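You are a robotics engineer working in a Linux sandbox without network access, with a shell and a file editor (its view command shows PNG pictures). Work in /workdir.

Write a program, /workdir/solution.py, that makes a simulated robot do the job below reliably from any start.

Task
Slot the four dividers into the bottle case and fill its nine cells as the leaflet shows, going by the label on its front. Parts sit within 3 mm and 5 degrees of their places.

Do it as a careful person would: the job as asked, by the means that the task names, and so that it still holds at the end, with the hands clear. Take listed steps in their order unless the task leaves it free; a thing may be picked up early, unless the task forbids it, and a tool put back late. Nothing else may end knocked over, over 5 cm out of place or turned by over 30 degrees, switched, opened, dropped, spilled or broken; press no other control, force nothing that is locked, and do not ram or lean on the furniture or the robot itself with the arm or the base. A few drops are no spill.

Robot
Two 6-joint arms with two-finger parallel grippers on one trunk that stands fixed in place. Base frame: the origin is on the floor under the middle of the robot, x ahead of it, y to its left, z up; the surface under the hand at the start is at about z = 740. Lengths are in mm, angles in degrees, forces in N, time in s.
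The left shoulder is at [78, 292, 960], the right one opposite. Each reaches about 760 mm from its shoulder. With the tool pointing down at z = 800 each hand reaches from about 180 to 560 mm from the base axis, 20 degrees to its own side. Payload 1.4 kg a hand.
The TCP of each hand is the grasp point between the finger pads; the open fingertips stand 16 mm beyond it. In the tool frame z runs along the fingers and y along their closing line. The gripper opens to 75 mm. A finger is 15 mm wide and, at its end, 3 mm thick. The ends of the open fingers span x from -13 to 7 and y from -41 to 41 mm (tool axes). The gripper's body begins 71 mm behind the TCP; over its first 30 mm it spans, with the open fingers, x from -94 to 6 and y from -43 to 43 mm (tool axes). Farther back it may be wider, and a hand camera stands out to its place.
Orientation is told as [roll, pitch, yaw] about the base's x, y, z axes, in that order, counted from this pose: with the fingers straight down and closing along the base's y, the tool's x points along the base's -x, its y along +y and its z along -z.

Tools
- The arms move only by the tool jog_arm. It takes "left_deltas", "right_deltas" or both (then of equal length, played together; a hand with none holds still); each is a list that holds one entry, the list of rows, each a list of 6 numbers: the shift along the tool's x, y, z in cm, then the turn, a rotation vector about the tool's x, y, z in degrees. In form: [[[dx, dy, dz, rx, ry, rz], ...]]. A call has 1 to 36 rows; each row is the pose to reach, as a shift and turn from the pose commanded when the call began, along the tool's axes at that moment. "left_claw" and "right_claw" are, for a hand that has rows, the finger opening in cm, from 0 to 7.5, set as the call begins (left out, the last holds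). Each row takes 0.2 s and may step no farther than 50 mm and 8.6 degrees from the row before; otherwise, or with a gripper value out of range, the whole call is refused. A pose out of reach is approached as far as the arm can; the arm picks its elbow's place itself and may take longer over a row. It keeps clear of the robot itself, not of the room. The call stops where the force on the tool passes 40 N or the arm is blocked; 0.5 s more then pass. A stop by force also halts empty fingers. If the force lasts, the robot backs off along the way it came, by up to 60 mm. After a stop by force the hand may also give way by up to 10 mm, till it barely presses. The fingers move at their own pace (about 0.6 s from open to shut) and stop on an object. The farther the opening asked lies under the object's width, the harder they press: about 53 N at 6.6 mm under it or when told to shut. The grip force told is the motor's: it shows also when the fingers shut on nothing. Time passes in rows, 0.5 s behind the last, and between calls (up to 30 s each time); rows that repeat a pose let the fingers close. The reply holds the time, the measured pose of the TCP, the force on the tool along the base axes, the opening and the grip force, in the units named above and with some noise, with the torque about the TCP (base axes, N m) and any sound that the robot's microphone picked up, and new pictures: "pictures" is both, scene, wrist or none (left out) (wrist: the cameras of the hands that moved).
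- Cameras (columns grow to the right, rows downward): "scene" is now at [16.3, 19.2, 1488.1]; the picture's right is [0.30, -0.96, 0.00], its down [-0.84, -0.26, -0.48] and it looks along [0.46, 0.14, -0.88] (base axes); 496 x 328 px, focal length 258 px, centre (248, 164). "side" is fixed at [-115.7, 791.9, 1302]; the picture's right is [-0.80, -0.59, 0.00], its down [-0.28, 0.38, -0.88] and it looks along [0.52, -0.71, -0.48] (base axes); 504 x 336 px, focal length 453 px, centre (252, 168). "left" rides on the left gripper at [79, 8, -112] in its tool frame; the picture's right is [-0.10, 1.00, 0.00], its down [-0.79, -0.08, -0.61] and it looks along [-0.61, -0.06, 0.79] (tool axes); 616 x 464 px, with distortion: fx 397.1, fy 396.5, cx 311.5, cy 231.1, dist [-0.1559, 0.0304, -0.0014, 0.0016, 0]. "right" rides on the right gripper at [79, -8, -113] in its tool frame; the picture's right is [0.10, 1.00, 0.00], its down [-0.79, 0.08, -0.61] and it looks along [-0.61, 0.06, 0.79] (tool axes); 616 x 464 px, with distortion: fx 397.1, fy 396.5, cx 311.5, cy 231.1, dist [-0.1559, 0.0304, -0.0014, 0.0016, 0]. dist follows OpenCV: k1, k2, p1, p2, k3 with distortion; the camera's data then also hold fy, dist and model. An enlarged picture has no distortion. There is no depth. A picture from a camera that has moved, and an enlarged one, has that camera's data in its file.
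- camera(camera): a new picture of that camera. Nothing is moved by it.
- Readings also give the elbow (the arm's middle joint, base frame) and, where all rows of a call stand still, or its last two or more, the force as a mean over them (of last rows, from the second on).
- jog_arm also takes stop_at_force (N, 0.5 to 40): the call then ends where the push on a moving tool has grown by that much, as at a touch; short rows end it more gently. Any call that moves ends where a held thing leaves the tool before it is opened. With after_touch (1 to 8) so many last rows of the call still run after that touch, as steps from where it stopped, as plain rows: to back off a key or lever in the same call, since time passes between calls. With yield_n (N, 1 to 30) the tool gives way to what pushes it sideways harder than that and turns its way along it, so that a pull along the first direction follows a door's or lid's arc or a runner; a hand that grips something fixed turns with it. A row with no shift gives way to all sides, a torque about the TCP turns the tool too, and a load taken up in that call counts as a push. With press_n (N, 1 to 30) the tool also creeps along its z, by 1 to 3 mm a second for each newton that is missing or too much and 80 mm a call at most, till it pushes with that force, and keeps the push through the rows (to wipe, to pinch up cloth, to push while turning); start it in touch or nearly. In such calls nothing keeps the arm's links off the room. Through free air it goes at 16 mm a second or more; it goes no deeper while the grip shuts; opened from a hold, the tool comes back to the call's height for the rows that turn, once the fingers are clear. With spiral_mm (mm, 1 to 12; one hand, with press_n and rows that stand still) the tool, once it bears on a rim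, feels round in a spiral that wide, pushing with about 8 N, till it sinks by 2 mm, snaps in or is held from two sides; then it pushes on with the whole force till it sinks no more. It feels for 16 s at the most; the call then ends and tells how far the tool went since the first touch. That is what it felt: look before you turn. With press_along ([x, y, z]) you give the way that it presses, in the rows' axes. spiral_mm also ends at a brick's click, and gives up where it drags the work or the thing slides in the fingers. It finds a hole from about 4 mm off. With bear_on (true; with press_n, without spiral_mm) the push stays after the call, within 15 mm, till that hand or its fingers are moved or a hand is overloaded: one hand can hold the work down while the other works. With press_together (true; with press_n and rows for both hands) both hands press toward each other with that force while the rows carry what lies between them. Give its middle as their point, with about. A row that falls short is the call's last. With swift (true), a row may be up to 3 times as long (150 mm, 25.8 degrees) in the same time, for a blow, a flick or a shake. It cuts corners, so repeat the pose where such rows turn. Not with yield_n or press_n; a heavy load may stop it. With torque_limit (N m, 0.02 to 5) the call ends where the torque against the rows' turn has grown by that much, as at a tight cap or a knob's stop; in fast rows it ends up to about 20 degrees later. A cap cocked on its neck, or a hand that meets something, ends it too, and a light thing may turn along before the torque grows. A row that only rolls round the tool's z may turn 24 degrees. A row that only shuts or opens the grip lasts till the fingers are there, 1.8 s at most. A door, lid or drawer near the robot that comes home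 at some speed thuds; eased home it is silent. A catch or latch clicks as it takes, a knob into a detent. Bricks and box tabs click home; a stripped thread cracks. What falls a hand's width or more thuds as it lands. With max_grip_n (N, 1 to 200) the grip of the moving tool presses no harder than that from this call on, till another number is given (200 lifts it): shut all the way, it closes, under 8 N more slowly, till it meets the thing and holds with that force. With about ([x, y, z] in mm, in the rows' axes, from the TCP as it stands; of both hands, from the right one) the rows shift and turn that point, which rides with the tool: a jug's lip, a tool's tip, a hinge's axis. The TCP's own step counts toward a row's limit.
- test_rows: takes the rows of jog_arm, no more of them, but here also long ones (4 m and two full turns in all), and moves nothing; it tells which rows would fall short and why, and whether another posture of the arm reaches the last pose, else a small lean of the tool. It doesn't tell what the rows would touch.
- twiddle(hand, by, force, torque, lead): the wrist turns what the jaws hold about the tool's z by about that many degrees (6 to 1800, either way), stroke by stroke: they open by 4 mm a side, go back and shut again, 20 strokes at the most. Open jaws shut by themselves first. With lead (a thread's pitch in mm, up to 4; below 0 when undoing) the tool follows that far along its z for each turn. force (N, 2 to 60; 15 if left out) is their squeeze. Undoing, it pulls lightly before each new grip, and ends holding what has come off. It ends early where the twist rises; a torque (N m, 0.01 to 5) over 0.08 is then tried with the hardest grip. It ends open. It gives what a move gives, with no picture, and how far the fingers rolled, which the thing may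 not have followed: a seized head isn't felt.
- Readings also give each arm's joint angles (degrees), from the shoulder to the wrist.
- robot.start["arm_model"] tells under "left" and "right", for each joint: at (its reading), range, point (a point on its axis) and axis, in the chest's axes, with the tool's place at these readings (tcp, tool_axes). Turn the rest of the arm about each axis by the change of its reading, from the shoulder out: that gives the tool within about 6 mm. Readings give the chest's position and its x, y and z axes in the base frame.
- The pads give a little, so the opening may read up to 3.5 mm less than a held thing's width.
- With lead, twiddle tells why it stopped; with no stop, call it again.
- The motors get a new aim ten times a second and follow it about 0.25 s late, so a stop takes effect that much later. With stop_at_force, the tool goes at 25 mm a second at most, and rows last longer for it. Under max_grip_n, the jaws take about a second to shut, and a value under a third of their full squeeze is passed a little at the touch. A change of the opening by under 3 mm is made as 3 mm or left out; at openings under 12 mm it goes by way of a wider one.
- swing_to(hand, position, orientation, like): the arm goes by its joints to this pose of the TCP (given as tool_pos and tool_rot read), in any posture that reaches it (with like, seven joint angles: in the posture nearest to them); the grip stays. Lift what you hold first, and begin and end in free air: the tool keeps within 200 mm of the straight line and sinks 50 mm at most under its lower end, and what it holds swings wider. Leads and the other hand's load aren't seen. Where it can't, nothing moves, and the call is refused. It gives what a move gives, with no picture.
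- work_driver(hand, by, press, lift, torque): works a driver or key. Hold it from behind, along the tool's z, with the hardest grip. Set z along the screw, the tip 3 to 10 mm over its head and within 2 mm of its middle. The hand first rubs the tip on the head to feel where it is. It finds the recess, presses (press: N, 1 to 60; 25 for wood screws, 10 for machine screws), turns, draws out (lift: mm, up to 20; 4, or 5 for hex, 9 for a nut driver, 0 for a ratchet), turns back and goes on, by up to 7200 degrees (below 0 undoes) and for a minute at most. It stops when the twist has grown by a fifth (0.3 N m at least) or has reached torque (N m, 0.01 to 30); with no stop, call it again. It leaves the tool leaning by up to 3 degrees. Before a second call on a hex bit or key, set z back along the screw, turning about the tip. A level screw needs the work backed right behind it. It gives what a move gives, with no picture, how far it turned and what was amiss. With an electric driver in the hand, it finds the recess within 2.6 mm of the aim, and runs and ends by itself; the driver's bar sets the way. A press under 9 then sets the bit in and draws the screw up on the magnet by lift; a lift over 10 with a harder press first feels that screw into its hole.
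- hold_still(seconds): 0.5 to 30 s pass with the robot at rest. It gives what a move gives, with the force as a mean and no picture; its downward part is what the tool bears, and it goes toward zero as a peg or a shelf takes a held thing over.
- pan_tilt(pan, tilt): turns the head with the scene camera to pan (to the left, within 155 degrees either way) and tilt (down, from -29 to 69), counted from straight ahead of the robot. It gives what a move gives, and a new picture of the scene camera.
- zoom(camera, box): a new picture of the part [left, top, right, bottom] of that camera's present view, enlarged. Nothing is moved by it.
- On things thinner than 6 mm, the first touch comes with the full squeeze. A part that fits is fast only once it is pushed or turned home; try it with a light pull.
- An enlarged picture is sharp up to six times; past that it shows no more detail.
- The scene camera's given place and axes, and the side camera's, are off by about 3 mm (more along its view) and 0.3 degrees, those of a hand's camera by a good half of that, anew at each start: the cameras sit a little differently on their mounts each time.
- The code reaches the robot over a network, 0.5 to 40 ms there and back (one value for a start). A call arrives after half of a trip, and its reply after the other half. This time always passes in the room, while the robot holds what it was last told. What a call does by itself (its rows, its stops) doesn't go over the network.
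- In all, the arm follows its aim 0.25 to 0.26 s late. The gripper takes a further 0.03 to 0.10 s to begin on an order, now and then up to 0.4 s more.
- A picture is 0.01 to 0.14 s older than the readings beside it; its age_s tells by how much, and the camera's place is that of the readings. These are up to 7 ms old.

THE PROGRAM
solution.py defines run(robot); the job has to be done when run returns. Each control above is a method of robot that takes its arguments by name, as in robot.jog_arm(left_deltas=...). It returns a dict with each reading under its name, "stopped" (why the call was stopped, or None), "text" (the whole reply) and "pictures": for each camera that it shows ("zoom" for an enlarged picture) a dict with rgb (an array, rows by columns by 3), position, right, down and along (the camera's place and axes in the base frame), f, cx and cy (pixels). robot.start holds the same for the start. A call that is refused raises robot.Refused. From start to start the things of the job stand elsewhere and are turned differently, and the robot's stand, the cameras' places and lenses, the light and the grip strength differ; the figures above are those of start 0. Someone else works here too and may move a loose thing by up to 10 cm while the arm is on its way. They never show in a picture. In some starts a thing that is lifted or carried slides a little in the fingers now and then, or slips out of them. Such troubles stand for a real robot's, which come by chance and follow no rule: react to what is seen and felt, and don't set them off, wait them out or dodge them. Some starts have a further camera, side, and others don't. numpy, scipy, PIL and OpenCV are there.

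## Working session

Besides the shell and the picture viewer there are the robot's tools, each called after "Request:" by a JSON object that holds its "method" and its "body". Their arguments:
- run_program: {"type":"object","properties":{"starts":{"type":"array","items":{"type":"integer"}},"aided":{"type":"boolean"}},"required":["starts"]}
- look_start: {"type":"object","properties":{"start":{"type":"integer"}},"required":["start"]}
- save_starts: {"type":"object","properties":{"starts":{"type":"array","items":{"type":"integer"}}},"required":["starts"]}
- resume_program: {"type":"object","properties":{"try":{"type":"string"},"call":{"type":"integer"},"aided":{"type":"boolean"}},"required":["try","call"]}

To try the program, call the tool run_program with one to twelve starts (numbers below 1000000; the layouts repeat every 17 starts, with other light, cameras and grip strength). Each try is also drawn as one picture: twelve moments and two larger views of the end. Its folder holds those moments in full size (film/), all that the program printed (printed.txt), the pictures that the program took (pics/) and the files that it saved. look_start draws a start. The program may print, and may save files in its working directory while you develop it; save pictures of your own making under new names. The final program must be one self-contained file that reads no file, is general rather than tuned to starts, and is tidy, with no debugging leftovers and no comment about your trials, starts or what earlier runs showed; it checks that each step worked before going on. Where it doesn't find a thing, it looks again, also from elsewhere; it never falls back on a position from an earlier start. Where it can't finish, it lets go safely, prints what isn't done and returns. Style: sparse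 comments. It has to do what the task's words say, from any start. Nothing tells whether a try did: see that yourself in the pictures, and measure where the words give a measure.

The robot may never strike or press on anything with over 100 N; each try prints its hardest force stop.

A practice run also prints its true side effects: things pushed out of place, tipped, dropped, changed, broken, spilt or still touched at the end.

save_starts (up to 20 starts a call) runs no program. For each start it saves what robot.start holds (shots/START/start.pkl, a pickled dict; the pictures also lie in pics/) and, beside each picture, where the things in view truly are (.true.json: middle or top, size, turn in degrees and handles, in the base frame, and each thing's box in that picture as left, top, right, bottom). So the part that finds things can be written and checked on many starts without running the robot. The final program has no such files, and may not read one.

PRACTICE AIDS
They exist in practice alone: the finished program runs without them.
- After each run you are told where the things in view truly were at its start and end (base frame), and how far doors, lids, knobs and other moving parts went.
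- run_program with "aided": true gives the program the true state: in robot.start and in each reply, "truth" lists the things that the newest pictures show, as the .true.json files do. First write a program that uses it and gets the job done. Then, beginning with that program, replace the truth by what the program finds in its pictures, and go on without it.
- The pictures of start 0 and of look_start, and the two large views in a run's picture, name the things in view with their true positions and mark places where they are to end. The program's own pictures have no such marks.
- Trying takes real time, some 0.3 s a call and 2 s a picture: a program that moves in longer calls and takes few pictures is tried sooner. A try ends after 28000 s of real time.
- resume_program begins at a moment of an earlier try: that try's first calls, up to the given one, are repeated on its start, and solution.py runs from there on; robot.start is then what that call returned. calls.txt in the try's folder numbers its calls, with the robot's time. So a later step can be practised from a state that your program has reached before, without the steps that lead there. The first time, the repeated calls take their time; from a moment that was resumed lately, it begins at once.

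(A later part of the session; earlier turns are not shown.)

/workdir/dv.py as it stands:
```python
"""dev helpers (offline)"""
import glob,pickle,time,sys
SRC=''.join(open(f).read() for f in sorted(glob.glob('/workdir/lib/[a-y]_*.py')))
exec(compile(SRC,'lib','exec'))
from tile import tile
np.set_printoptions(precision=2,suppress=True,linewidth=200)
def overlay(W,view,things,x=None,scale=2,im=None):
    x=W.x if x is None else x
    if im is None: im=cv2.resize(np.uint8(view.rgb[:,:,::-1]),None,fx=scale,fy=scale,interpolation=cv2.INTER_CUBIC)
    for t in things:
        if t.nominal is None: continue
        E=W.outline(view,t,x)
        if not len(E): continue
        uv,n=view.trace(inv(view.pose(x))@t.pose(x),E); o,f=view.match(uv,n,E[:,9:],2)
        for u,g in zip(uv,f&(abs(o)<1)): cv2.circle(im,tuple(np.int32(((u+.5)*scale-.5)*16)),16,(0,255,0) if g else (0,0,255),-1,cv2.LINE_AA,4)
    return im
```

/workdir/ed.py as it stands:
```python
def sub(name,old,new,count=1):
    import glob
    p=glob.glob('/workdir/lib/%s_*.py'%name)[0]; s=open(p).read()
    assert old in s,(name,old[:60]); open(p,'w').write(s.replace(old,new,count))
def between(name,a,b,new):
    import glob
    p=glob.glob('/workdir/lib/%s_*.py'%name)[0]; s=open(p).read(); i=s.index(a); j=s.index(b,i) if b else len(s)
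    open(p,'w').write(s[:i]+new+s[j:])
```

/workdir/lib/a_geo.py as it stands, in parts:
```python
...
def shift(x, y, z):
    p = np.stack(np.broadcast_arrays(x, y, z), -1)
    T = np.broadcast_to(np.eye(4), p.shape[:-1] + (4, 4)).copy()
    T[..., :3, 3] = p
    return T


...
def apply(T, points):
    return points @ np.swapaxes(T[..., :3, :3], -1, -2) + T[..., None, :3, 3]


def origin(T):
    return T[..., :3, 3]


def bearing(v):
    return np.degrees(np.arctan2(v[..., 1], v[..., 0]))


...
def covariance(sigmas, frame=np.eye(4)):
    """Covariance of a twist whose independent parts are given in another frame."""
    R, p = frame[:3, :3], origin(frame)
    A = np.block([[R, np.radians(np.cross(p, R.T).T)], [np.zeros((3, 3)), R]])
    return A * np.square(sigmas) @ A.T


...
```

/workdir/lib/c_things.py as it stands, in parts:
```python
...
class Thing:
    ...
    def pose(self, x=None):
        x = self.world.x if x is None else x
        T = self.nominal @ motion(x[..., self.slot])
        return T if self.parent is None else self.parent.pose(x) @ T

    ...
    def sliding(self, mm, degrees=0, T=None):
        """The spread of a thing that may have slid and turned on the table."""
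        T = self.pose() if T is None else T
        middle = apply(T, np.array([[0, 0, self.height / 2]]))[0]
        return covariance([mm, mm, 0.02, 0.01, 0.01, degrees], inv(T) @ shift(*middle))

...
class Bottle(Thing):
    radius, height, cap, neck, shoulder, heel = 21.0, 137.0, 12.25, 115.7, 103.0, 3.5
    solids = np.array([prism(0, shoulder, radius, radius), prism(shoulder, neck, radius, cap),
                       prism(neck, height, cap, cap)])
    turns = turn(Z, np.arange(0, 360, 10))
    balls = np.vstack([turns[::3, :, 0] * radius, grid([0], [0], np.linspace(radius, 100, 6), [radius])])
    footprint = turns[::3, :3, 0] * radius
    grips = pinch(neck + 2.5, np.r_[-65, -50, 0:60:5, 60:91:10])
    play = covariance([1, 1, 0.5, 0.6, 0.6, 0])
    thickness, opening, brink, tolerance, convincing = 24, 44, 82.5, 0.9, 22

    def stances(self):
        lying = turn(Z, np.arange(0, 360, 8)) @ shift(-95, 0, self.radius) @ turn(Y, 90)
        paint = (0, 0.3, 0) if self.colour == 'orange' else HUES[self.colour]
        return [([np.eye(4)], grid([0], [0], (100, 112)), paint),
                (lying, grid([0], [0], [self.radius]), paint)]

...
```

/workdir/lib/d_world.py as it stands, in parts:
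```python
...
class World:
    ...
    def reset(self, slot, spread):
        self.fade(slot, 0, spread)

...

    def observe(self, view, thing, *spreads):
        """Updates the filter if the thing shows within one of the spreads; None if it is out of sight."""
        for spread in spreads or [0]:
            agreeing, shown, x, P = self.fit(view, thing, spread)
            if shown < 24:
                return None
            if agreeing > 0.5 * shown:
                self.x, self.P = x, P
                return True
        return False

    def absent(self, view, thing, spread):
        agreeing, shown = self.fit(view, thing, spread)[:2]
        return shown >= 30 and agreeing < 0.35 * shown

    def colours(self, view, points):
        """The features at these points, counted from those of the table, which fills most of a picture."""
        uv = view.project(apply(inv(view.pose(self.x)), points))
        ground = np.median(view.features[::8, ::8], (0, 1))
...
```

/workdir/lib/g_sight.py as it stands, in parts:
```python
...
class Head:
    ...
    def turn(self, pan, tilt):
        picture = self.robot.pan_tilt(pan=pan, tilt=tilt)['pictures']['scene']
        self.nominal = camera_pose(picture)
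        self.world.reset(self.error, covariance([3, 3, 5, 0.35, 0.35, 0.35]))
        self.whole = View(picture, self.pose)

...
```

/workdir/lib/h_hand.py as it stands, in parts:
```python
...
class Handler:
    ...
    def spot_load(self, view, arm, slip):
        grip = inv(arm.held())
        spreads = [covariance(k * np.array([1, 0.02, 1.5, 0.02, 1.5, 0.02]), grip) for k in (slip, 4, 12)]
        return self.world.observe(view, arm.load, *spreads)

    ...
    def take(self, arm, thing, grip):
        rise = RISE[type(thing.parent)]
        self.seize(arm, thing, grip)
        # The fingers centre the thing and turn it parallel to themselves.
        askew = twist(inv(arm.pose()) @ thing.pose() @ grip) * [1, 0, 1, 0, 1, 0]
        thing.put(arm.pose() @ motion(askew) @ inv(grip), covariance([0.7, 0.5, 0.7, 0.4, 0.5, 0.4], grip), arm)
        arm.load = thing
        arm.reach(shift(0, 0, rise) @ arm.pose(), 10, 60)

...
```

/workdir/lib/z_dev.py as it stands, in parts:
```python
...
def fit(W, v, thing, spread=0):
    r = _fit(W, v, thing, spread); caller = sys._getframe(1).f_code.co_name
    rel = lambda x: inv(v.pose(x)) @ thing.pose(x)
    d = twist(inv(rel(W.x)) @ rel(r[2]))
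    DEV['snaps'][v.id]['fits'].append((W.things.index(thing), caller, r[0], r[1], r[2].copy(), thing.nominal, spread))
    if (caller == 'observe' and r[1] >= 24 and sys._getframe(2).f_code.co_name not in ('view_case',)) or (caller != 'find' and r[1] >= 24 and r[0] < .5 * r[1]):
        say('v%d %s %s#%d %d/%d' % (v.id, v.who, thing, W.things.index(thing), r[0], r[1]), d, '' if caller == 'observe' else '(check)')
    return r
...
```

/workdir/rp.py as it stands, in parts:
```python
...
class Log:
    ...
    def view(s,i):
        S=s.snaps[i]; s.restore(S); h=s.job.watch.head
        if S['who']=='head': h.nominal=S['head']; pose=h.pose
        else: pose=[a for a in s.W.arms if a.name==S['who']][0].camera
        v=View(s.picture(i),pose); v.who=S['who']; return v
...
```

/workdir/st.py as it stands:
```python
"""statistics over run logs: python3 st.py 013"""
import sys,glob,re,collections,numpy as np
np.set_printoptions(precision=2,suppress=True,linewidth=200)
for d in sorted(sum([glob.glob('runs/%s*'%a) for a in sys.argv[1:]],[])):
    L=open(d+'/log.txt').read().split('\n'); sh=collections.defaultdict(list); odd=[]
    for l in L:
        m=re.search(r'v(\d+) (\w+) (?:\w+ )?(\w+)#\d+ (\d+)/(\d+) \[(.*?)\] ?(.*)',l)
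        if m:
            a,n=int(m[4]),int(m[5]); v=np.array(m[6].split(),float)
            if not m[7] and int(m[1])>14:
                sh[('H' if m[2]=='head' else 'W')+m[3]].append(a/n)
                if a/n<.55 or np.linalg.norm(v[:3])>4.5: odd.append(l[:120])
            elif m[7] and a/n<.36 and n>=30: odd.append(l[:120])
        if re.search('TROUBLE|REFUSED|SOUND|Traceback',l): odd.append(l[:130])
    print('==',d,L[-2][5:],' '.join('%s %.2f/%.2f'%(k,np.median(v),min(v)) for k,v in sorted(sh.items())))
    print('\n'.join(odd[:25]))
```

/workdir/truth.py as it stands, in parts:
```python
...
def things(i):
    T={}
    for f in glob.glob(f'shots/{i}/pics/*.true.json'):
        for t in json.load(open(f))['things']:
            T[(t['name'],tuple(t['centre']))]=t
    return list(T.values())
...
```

```bash
cd /workdir && export OMP_NUM_THREADS=1 && cat > ck.py <<'EOF'
"""final offsets from aided logs"""
import pickle,glob,sys,numpy as np
np.set_printoptions(precision=1,suppress=True,linewidth=200)
CELLS=[['sham','body','hand'],['hand','sham','body'],['body','hand','sham']]
for d in sorted(sum([glob.glob('runs/%s*'%a) for a in sys.argv[1:]],[])):
    L=pickle.load(open(d+'/log.pkl','rb')); T=[c[2]['truth'] for c in L['calls'] if c[2].get('truth')]
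    if not T: continue
    T=T[-1]; c=[t for t in T if t['name']=='bottle case'][0]; a=np.radians(c['yaw']); R=np.array([[np.cos(a),np.sin(a)],[-np.sin(a),np.cos(a)]]); o=''
    if '-v' in sys.argv: print(T[1],T[-1])
    for t in T:
        p=R@(np.array(t['centre'][:2])-c['centre'][:2])
        if t['name']=='divider':
            n=np.where(abs(p)>12,np.sign(p)*24.1,0); o+=' d%.1f/%.1f'%(np.linalg.norm(p-n),t['centre'][2]-783)
        elif t['name'].endswith('bottle'):
            k=np.round(p/48.2); ok=abs(k).max()<2 and CELLS[int(1-k[1])][int(k[0]+1)]==t['name'][:4]
            o+=' %s(%.1f,%.1f)=%.1f'%('' if ok else 'WRONG',*(p-k*48.2)*np.where(k,k,1),np.linalg.norm(p-k*48.2))
    print(d[5:],o)
EOF
python3 ck.py 013 014; python3 ck.py 014_start36 -v | cut -c1-700; python3 st.py 014
```

```text
013_start1  d0.7/0.0 d0.9/0.0 d0.5/0.0 d0.9/0.0 (1.0,0.3)=1.0 (0.5,-0.0)=0.5 (-0.2,-0.8)=0.9 (-1.7,0.6)=1.8 (-1.1,-0.5)=1.2 (-1.5,-0.9)=1.8 (-0.4,-1.5)=1.5 (0.5,1.6)=1.7 (0.0,0.0)=0.0
013_start4  d0.6/0.0 d0.6/0.0 d0.6/0.0 d0.8/0.0 (1.2,-3.2)=3.4 (-1.5,-1.5)=2.1 (0.9,1.3)=1.6 (-0.7,1.2)=1.4 (-1.1,0.6)=1.3 (-0.2,-0.8)=0.8 (1.1,1.0)=1.5 (0.8,-0.2)=0.8 (-0.2,1.9)=1.9
013_start9  d1.0/0.0 d0.4/0.0 d0.6/0.0 d0.4/0.0 (0.8,-0.2)=0.9 (0.0,1.0)=1.0 (0.8,-1.1)=1.4 (-0.0,-0.4)=0.4 (-0.4,-0.0)=0.4 (-0.2,1.2)=1.2 (-0.9,0.8)=1.2 (-0.4,-1.0)=1.1 (-0.1,1.6)=1.6
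014_start36  d0.5/0.0 d1.1/0.0 d0.5/0.0 d1.1/0.0 (1.0,-0.0)=1.0 (-1.1,1.0)=1.5 (1.9,0.3)=2.0 (1.1,-0.8)=1.4 (-1.1,1.9)=2.2 (-0.0,-1.0)=1.0 (1.3,1.9)=2.3 (-1.9,0.2)=1.9 (0.9,-1.1)=1.4
014_start41  d0.8/0.0 d0.3/0.0 d0.8/0.0 d0.8/0.0 (-0.1,-0.1)=0.2 (1.9,-0.4)=1.9 (-0.4,0.5)=0.6 (0.9,-0.3)=0.9 (1.3,-0.8)=1.5 (-1.6,0.1)=1.6 (0.9,0.1)=0.9 (0.5,-0.4)=0.6 (1.1,-0.8)=1.4
014_start42  d0.6/0.0 d0.6/0.0 d0.9/0.0 d0.5/0.0 (-1.0,-1.0)=1.5 (-1.9,-0.5)=1.9 (-0.7,-1.4)=1.5 (1.4,1.0)=1.7 (-0.2,-0.5)=0.5 (0.5,-1.9)=2.0 (1.4,-0.7)=1.5 (0.1,1.9)=1.9 (0.2,-2.2)=2.2
{'name': 'divider', 'centre': [473.0, 182.0, 783.0], 'size': [150.0, 3.0, 78.0], 'yaw': 96.0, 'tilt': 0, 'foot_top_z': [744.0, 822.0]} {'name': 'divider holder', 'centre': [491.0, 381.0, 754.0], 'size': [140.0, 190.0, 28.0], 'yaw': -96.0, 'tilt': 0, 'foot_top_z': [740.0, 768.0]}
014_start36  d0.5/0.0 d1.1/0.0 d0.5/0.0 d1.1/0.0 (1.0,-0.0)=1.0 (-1.1,1.0)=1.5 (1.9,0.3)=2.0 (1.1,-0.8)=1.4 (-1.1,1.9)=2.2 (-0.0,-1.0)=1.0 (1.3,1.9)=2.3 (-1.9,0.2)=1.9 (0.9,-1.1)=1.4
== runs/014_start36  774.8 END done filled 13 calls 462 pics 130 real 1019 cpu 48 Hbottle 0.90/0.72 Hcase 0.97/0.95 Hdivider 0.95/0.87 Wbottle 0.79/0.62 Wcase 0.93/0.65 Wdivider 0.94/0.26 Wrack 0.94/0.77
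  80  149.5   v26 left brown divider#4 12/32 [-0.19 -0.1  -0.4   0.    0.15  0.02] 
  80  149.5   v26 left brown divider#4 11/32 [-0.59  0.11 -2.34  0.03  0.37  0.02] 
  80  149.5   v26 left brown divider#4 7/27 [-32.02  -0.24   7.58   0.07   9.1    0.23] 
 210  358.9   v60 right green bottle#8 58/62 [-4.71 -1.23  0.49 -0.26 -0.07  0.01] 
 392  654.9   v111 left purple bottle#13 34/47 [ 3.17 -3.81  3.14 -1.32 -1.21 -0.01] 
 424  710.4   v119 right purple bottle#15 16/26 [-5.17 -0.09 -0.84  0.09  1.79 -0.02] 
== runs/014_start41  934.3 END done filled 13 calls 549 pics 148 real 1183 cpu 58 Hbottle 0.88/0.33 Hcase 0.99/0.97 Hdivider 0.91/0.81 Wbottle 0.85/0.48 Wcase 0.98/0.75 Wdivider 0.94/0.09 Wrack 0.94/0.88
  62  115.0   v21 left brown divider#3 16/35 [0.62 0.06 0.15 0.02 0.03 0.03] 
  62  115.0   v21 left brown divider#3 15/41 [12.    0.13  1.69  0.01 -3.45  0.17] 
  62  115.0   v21 left brown divider#3 12/34 [23.7   0.1   3.87 -0.24  1.85 -0.28] 
  65  119.5   v22 left brown divider#3 17/35 [0.73 0.04 0.38 0.02 0.01 0.05] 
  65  119.5   v22 left brown divider#3 17/41 [11.86  0.16  2.4   0.02 -3.27  0.2 ] 
  65  119.5   v22 left brown divider#3 3/35 [23.59  0.08 -1.45 -0.2  -0.43 -0.41] 
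  91  159.8   v29 left brown divider#4 19/36 [ 0.83 -0.28  0.11 -0.14 -0.19  0.09] 
 410  702.4   v111 left orange bottle#10 30/62 [ 0.32 -0.15 -1.19  0.22  0.1  -0.  ] 
 410  702.4   v111 left orange bottle#10 52/63 [ 1.01 -1.16 -6.49  1.21  1.2  -0.02] 
 415  708.3   v113 head orange bottle#10 18/55 [-0.4   0.91  1.52 -0.21 -0.18  0.03] 
 415  708.3   v113 head orange bottle#10 39/54 [-2.09  1.86  6.78 -0.73 -0.83  0.01] 
== runs/014_start42  896.0 END done filled 13 calls 524 pics 143 real 1131 cpu 52 Hbottle 0.90/0.82 Hcase 0.99/0.96 Hdivider 0.93/0.68 Wbottle 0.85/0.63 Wcase 0.97/0.71 Wdivider 0.95/0.63 Wrack 0.92/0.85
```

View /workdir/runs/014_start36/film.png

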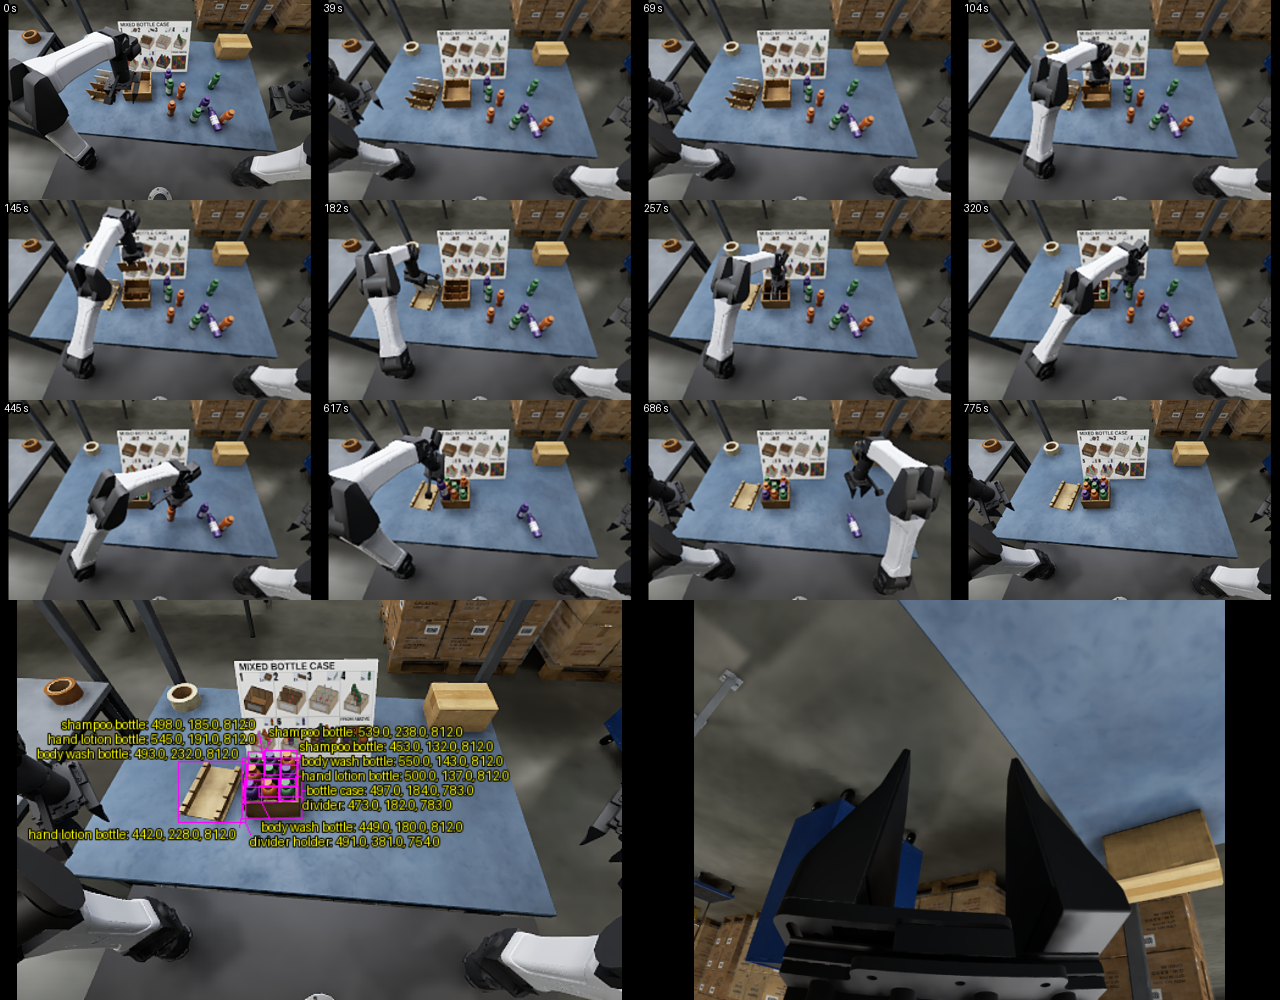

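```bash
cd /workdir && export OMP_NUM_THREADS=1 && grep -n -A16 " 40[0-9] .*INSERT left orange" runs/014_start41/log.txt | cut -c1-140; python3 rp.py 014_start41 21 22 23 111 112 113
```

```text
313: 406  697.2 INSERT left orange bottle seat [48.2  0.   4. ] tilt 15
314- 410  702.4   v111 left case#0 40/41 [ 0.49 -0.15 -0.13  0.    0.02 -0.11] 
315- 410  702.4   v111 left orange bottle#10 30/62 [ 0.32 -0.15 -1.19  0.22  0.1  -0.  ] 
316- 410  702.4   v111 left orange bottle#10 52/63 [ 1.01 -1.16 -6.49  1.21  1.2  -0.02] 
317- 413  708.3   line left miss [0.82 0.97 1.56] F [9.7, -3.7, 2.6] w 22.9 offset [ 1.57  0.81 97.56]
318- 414  708.3   v112 left case#0 27/27 [-0.08 -0.04  0.18 -0.01 -0.03  0.05] 
319- 414  708.3   v112 left orange bottle#10 48/63 [-0.14 -0.08 -0.68  0.17  0.23 -0.01] 
320- 415  708.3   v113 head case#0 148/149 [-0.13  0.01 -0.04  0.01 -0.01  0.02] 
321- 415  708.3   v113 head orange bottle#10 18/55 [-0.4   0.91  1.52 -0.21 -0.18  0.03] 
322- 415  708.3   v113 head orange bottle#10 39/54 [-2.09  1.86  6.78 -0.73 -0.83  0.01] 
323- 416  710.5   line left miss [-0.11 -0.32 -4.41] F [-3.3, -0.5, -0.7] w 22.9 offset [-0.96  0.01 84.08]
324- 417  712.0   line left miss [ 0.09  0.27 -0.4 ] F [11.2, -2.6, 1.7] w 22.9 offset [-0.14  0.29 82.09]
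325- 418  713.9   line left miss [0.4  0.16 2.02] F [9.7, -2.4, 0.3] w 22.9 offset [ 0.55 -0.5  68.03]
326- 419  715.8   line left miss [0.75 0.21 1.35] F [0.2, 0.4, 0.8] w 22.9 offset [ 0.5  -0.19 36.35]
327- 420  717.8   line left miss [0.39 0.35 0.8 ] F [1.3, 0.9, 2.0] w 22.9 offset [ 0.61 -0.2  10.8 ]
328- 421  719.7   line left miss [-0.1   0.32  1.86] F [1.2, 0.0, 3.8] w 22.9 offset [-0.16  0.34 -0.14]
329- 424  723.5 v114 left case#0 33/34 [-0.16 -0.11  0.26 -0.   -0.04  0.16] 
```

View /workdir/pics/a.png

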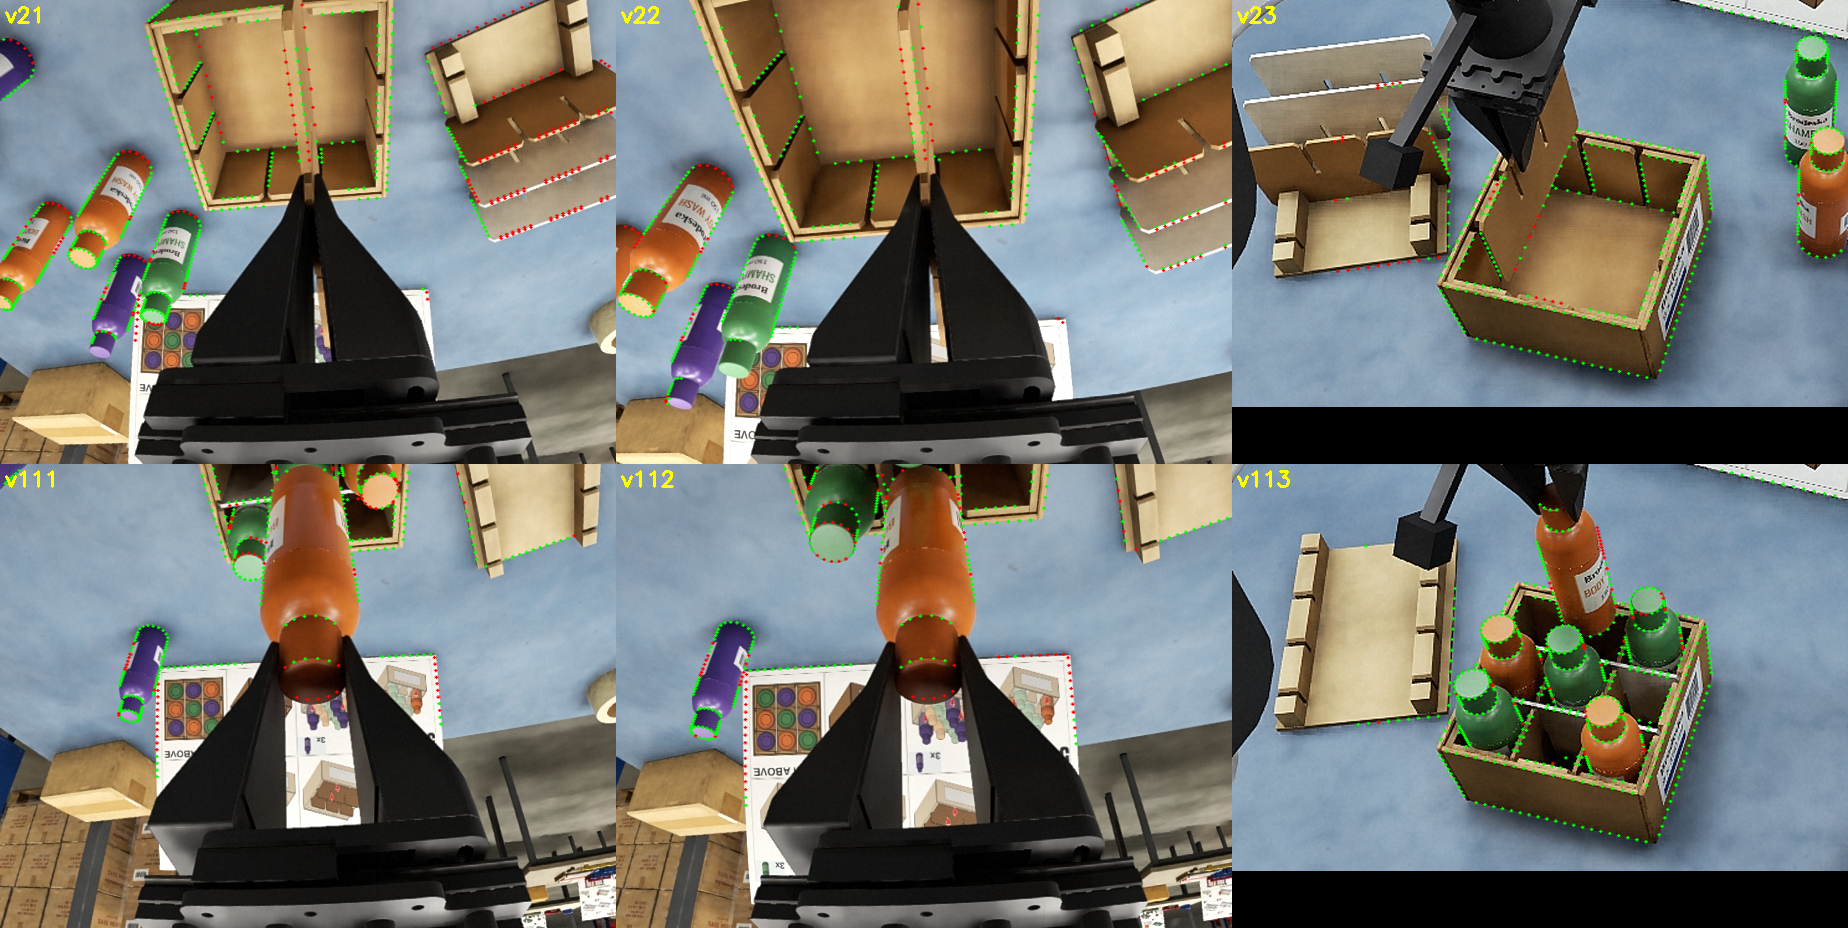

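```bash
cd /workdir && export OMP_NUM_THREADS=1 && python3 - <<'EOF'
from ed import *
between('d','''    def observe(''','''    def absent(''','''    def observe(self, view, thing, *spreads):
        """Updates the filter if the thing shows within one of the spreads; None if it is out of sight.
        A wider spread has to give a clearly better fit."""
        best, state = 0.5, None
        for k, spread in enumerate(spreads or [0]):
            agreeing, shown, x, P = self.fit(view, thing, spread)
            if shown < 24 and k == 0:
                return None
            share = agreeing / max(shown, 24) - 0.08 * k
            if share > best:
                best, state = share, (x, P)
            if best > 0.7:
                break
        if state:
            self.x, self.P = state
        return bool(state)

''')
sub('h','[1, 0.02, 1.5, 0.02, 1.5, 0.02]','[1, 0.1, 1.2, 0.2, 1.5, 0.1]')
sub('h','covariance([0.7, 0.5, 0.7, 0.4, 0.5, 0.4], grip)','covariance([0.7, 0.5, 0.7, 0.6, 0.5, 0.6], grip)')
sub('c','play = covariance([1, 1, 0.5, 0.6, 0.6, 0])','play = covariance([1.3, 1.3, 0.3, 0.2, 0.2, 0])')
EOF
cat > t13.py <<'EOF'
from rp import *
E=[]
for run in sys.argv[1:]:
    G=Log(run); W=G.W; T=[c[2]['truth'] for c in G.L['calls'] if c[2].get('truth')][-1]; c=[t for t in T if t['name']=='bottle case'][0]
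    Ct=shift(*c['centre'][:2],740)@turn(Z,c['yaw']); last=len(G.snaps)-1; out=''
    for k in range(7,16):
        i=min(i for i,S in enumerate(G.snaps) if S['things'][k][1]==('t',0)); res=[]
        for j in (i,last):
            v=G.view(j); t=W.things[k]; case=W.things[0]; W.reset(t.slot,t.play); W.observe(v,case,case.sliding(1,.5)); ok=W.observe(v,t)
            res.append(origin(inv(case.pose())@t.pose()-t.nominal)[:2] if ok else np.full(2,np.nan))
        R=turn(Z,90*round((c['yaw']-bearing(case.pose()[:3,0]))/90)); P=apply(R@inv(Ct),np.array([b['centre'] for b in T if b['name'].endswith('bottle')]))[:,:2]-origin(t.nominal)[:2]
        E.append(np.r_[res[0],res[1],P[norm(P,axis=1).argmin()]])
E=np.array(E); print('rms wrist,head,truth',np.sqrt(np.nanmean(E**2,0))); 
for a,b in((0,2),(0,4),(2,4)): print(a,b,np.sqrt(np.nanmean((E[:,a:a+2]-E[:,b:b+2])**2)))
print(E[np.argsort(-norm(E[:,4:],axis=1))[:8]]); print(np.sort(norm(E[:,:2],axis=1))[-10:],np.sort(norm(E[:,2:4],axis=1))[-10:])
EOF
python3 t13.py 013_start1 013_start4 013_start9 014_start36 014_start41 014_start42
```

```text
rms wrist,head,truth [0.96 0.69 1.01 0.82 1.18 0.91]
0 2 0.4473610335277575
0 4 0.5608632564464776
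2 4 0.5084711250408052
[[ 1.8   0.95  2.18  0.85  3.16  1.2 ]
 [-0.88  0.36 -1.36  1.2  -1.9   1.31]
 [-0.87 -0.83 -1.59  0.49 -1.93  1.14]
 [ 1.5   0.21  1.93  0.8   2.23  0.21]
 [ 1.08  0.11  0.91  0.46  1.5   1.51]
 [ 0.82  0.8   0.33  1.75  0.27  1.94]
 [ 1.02  0.86  1.49  1.14  1.88  0.53]
 [ 0.8   1.21  0.79  2.04  0.5   1.88]]
[1.52 1.53 1.54 1.63 1.63 1.65 1.65 1.66 1.7  2.03] [1.7  1.72 1.78 1.81 1.87 1.89 1.92 2.09 2.19 2.34]
```

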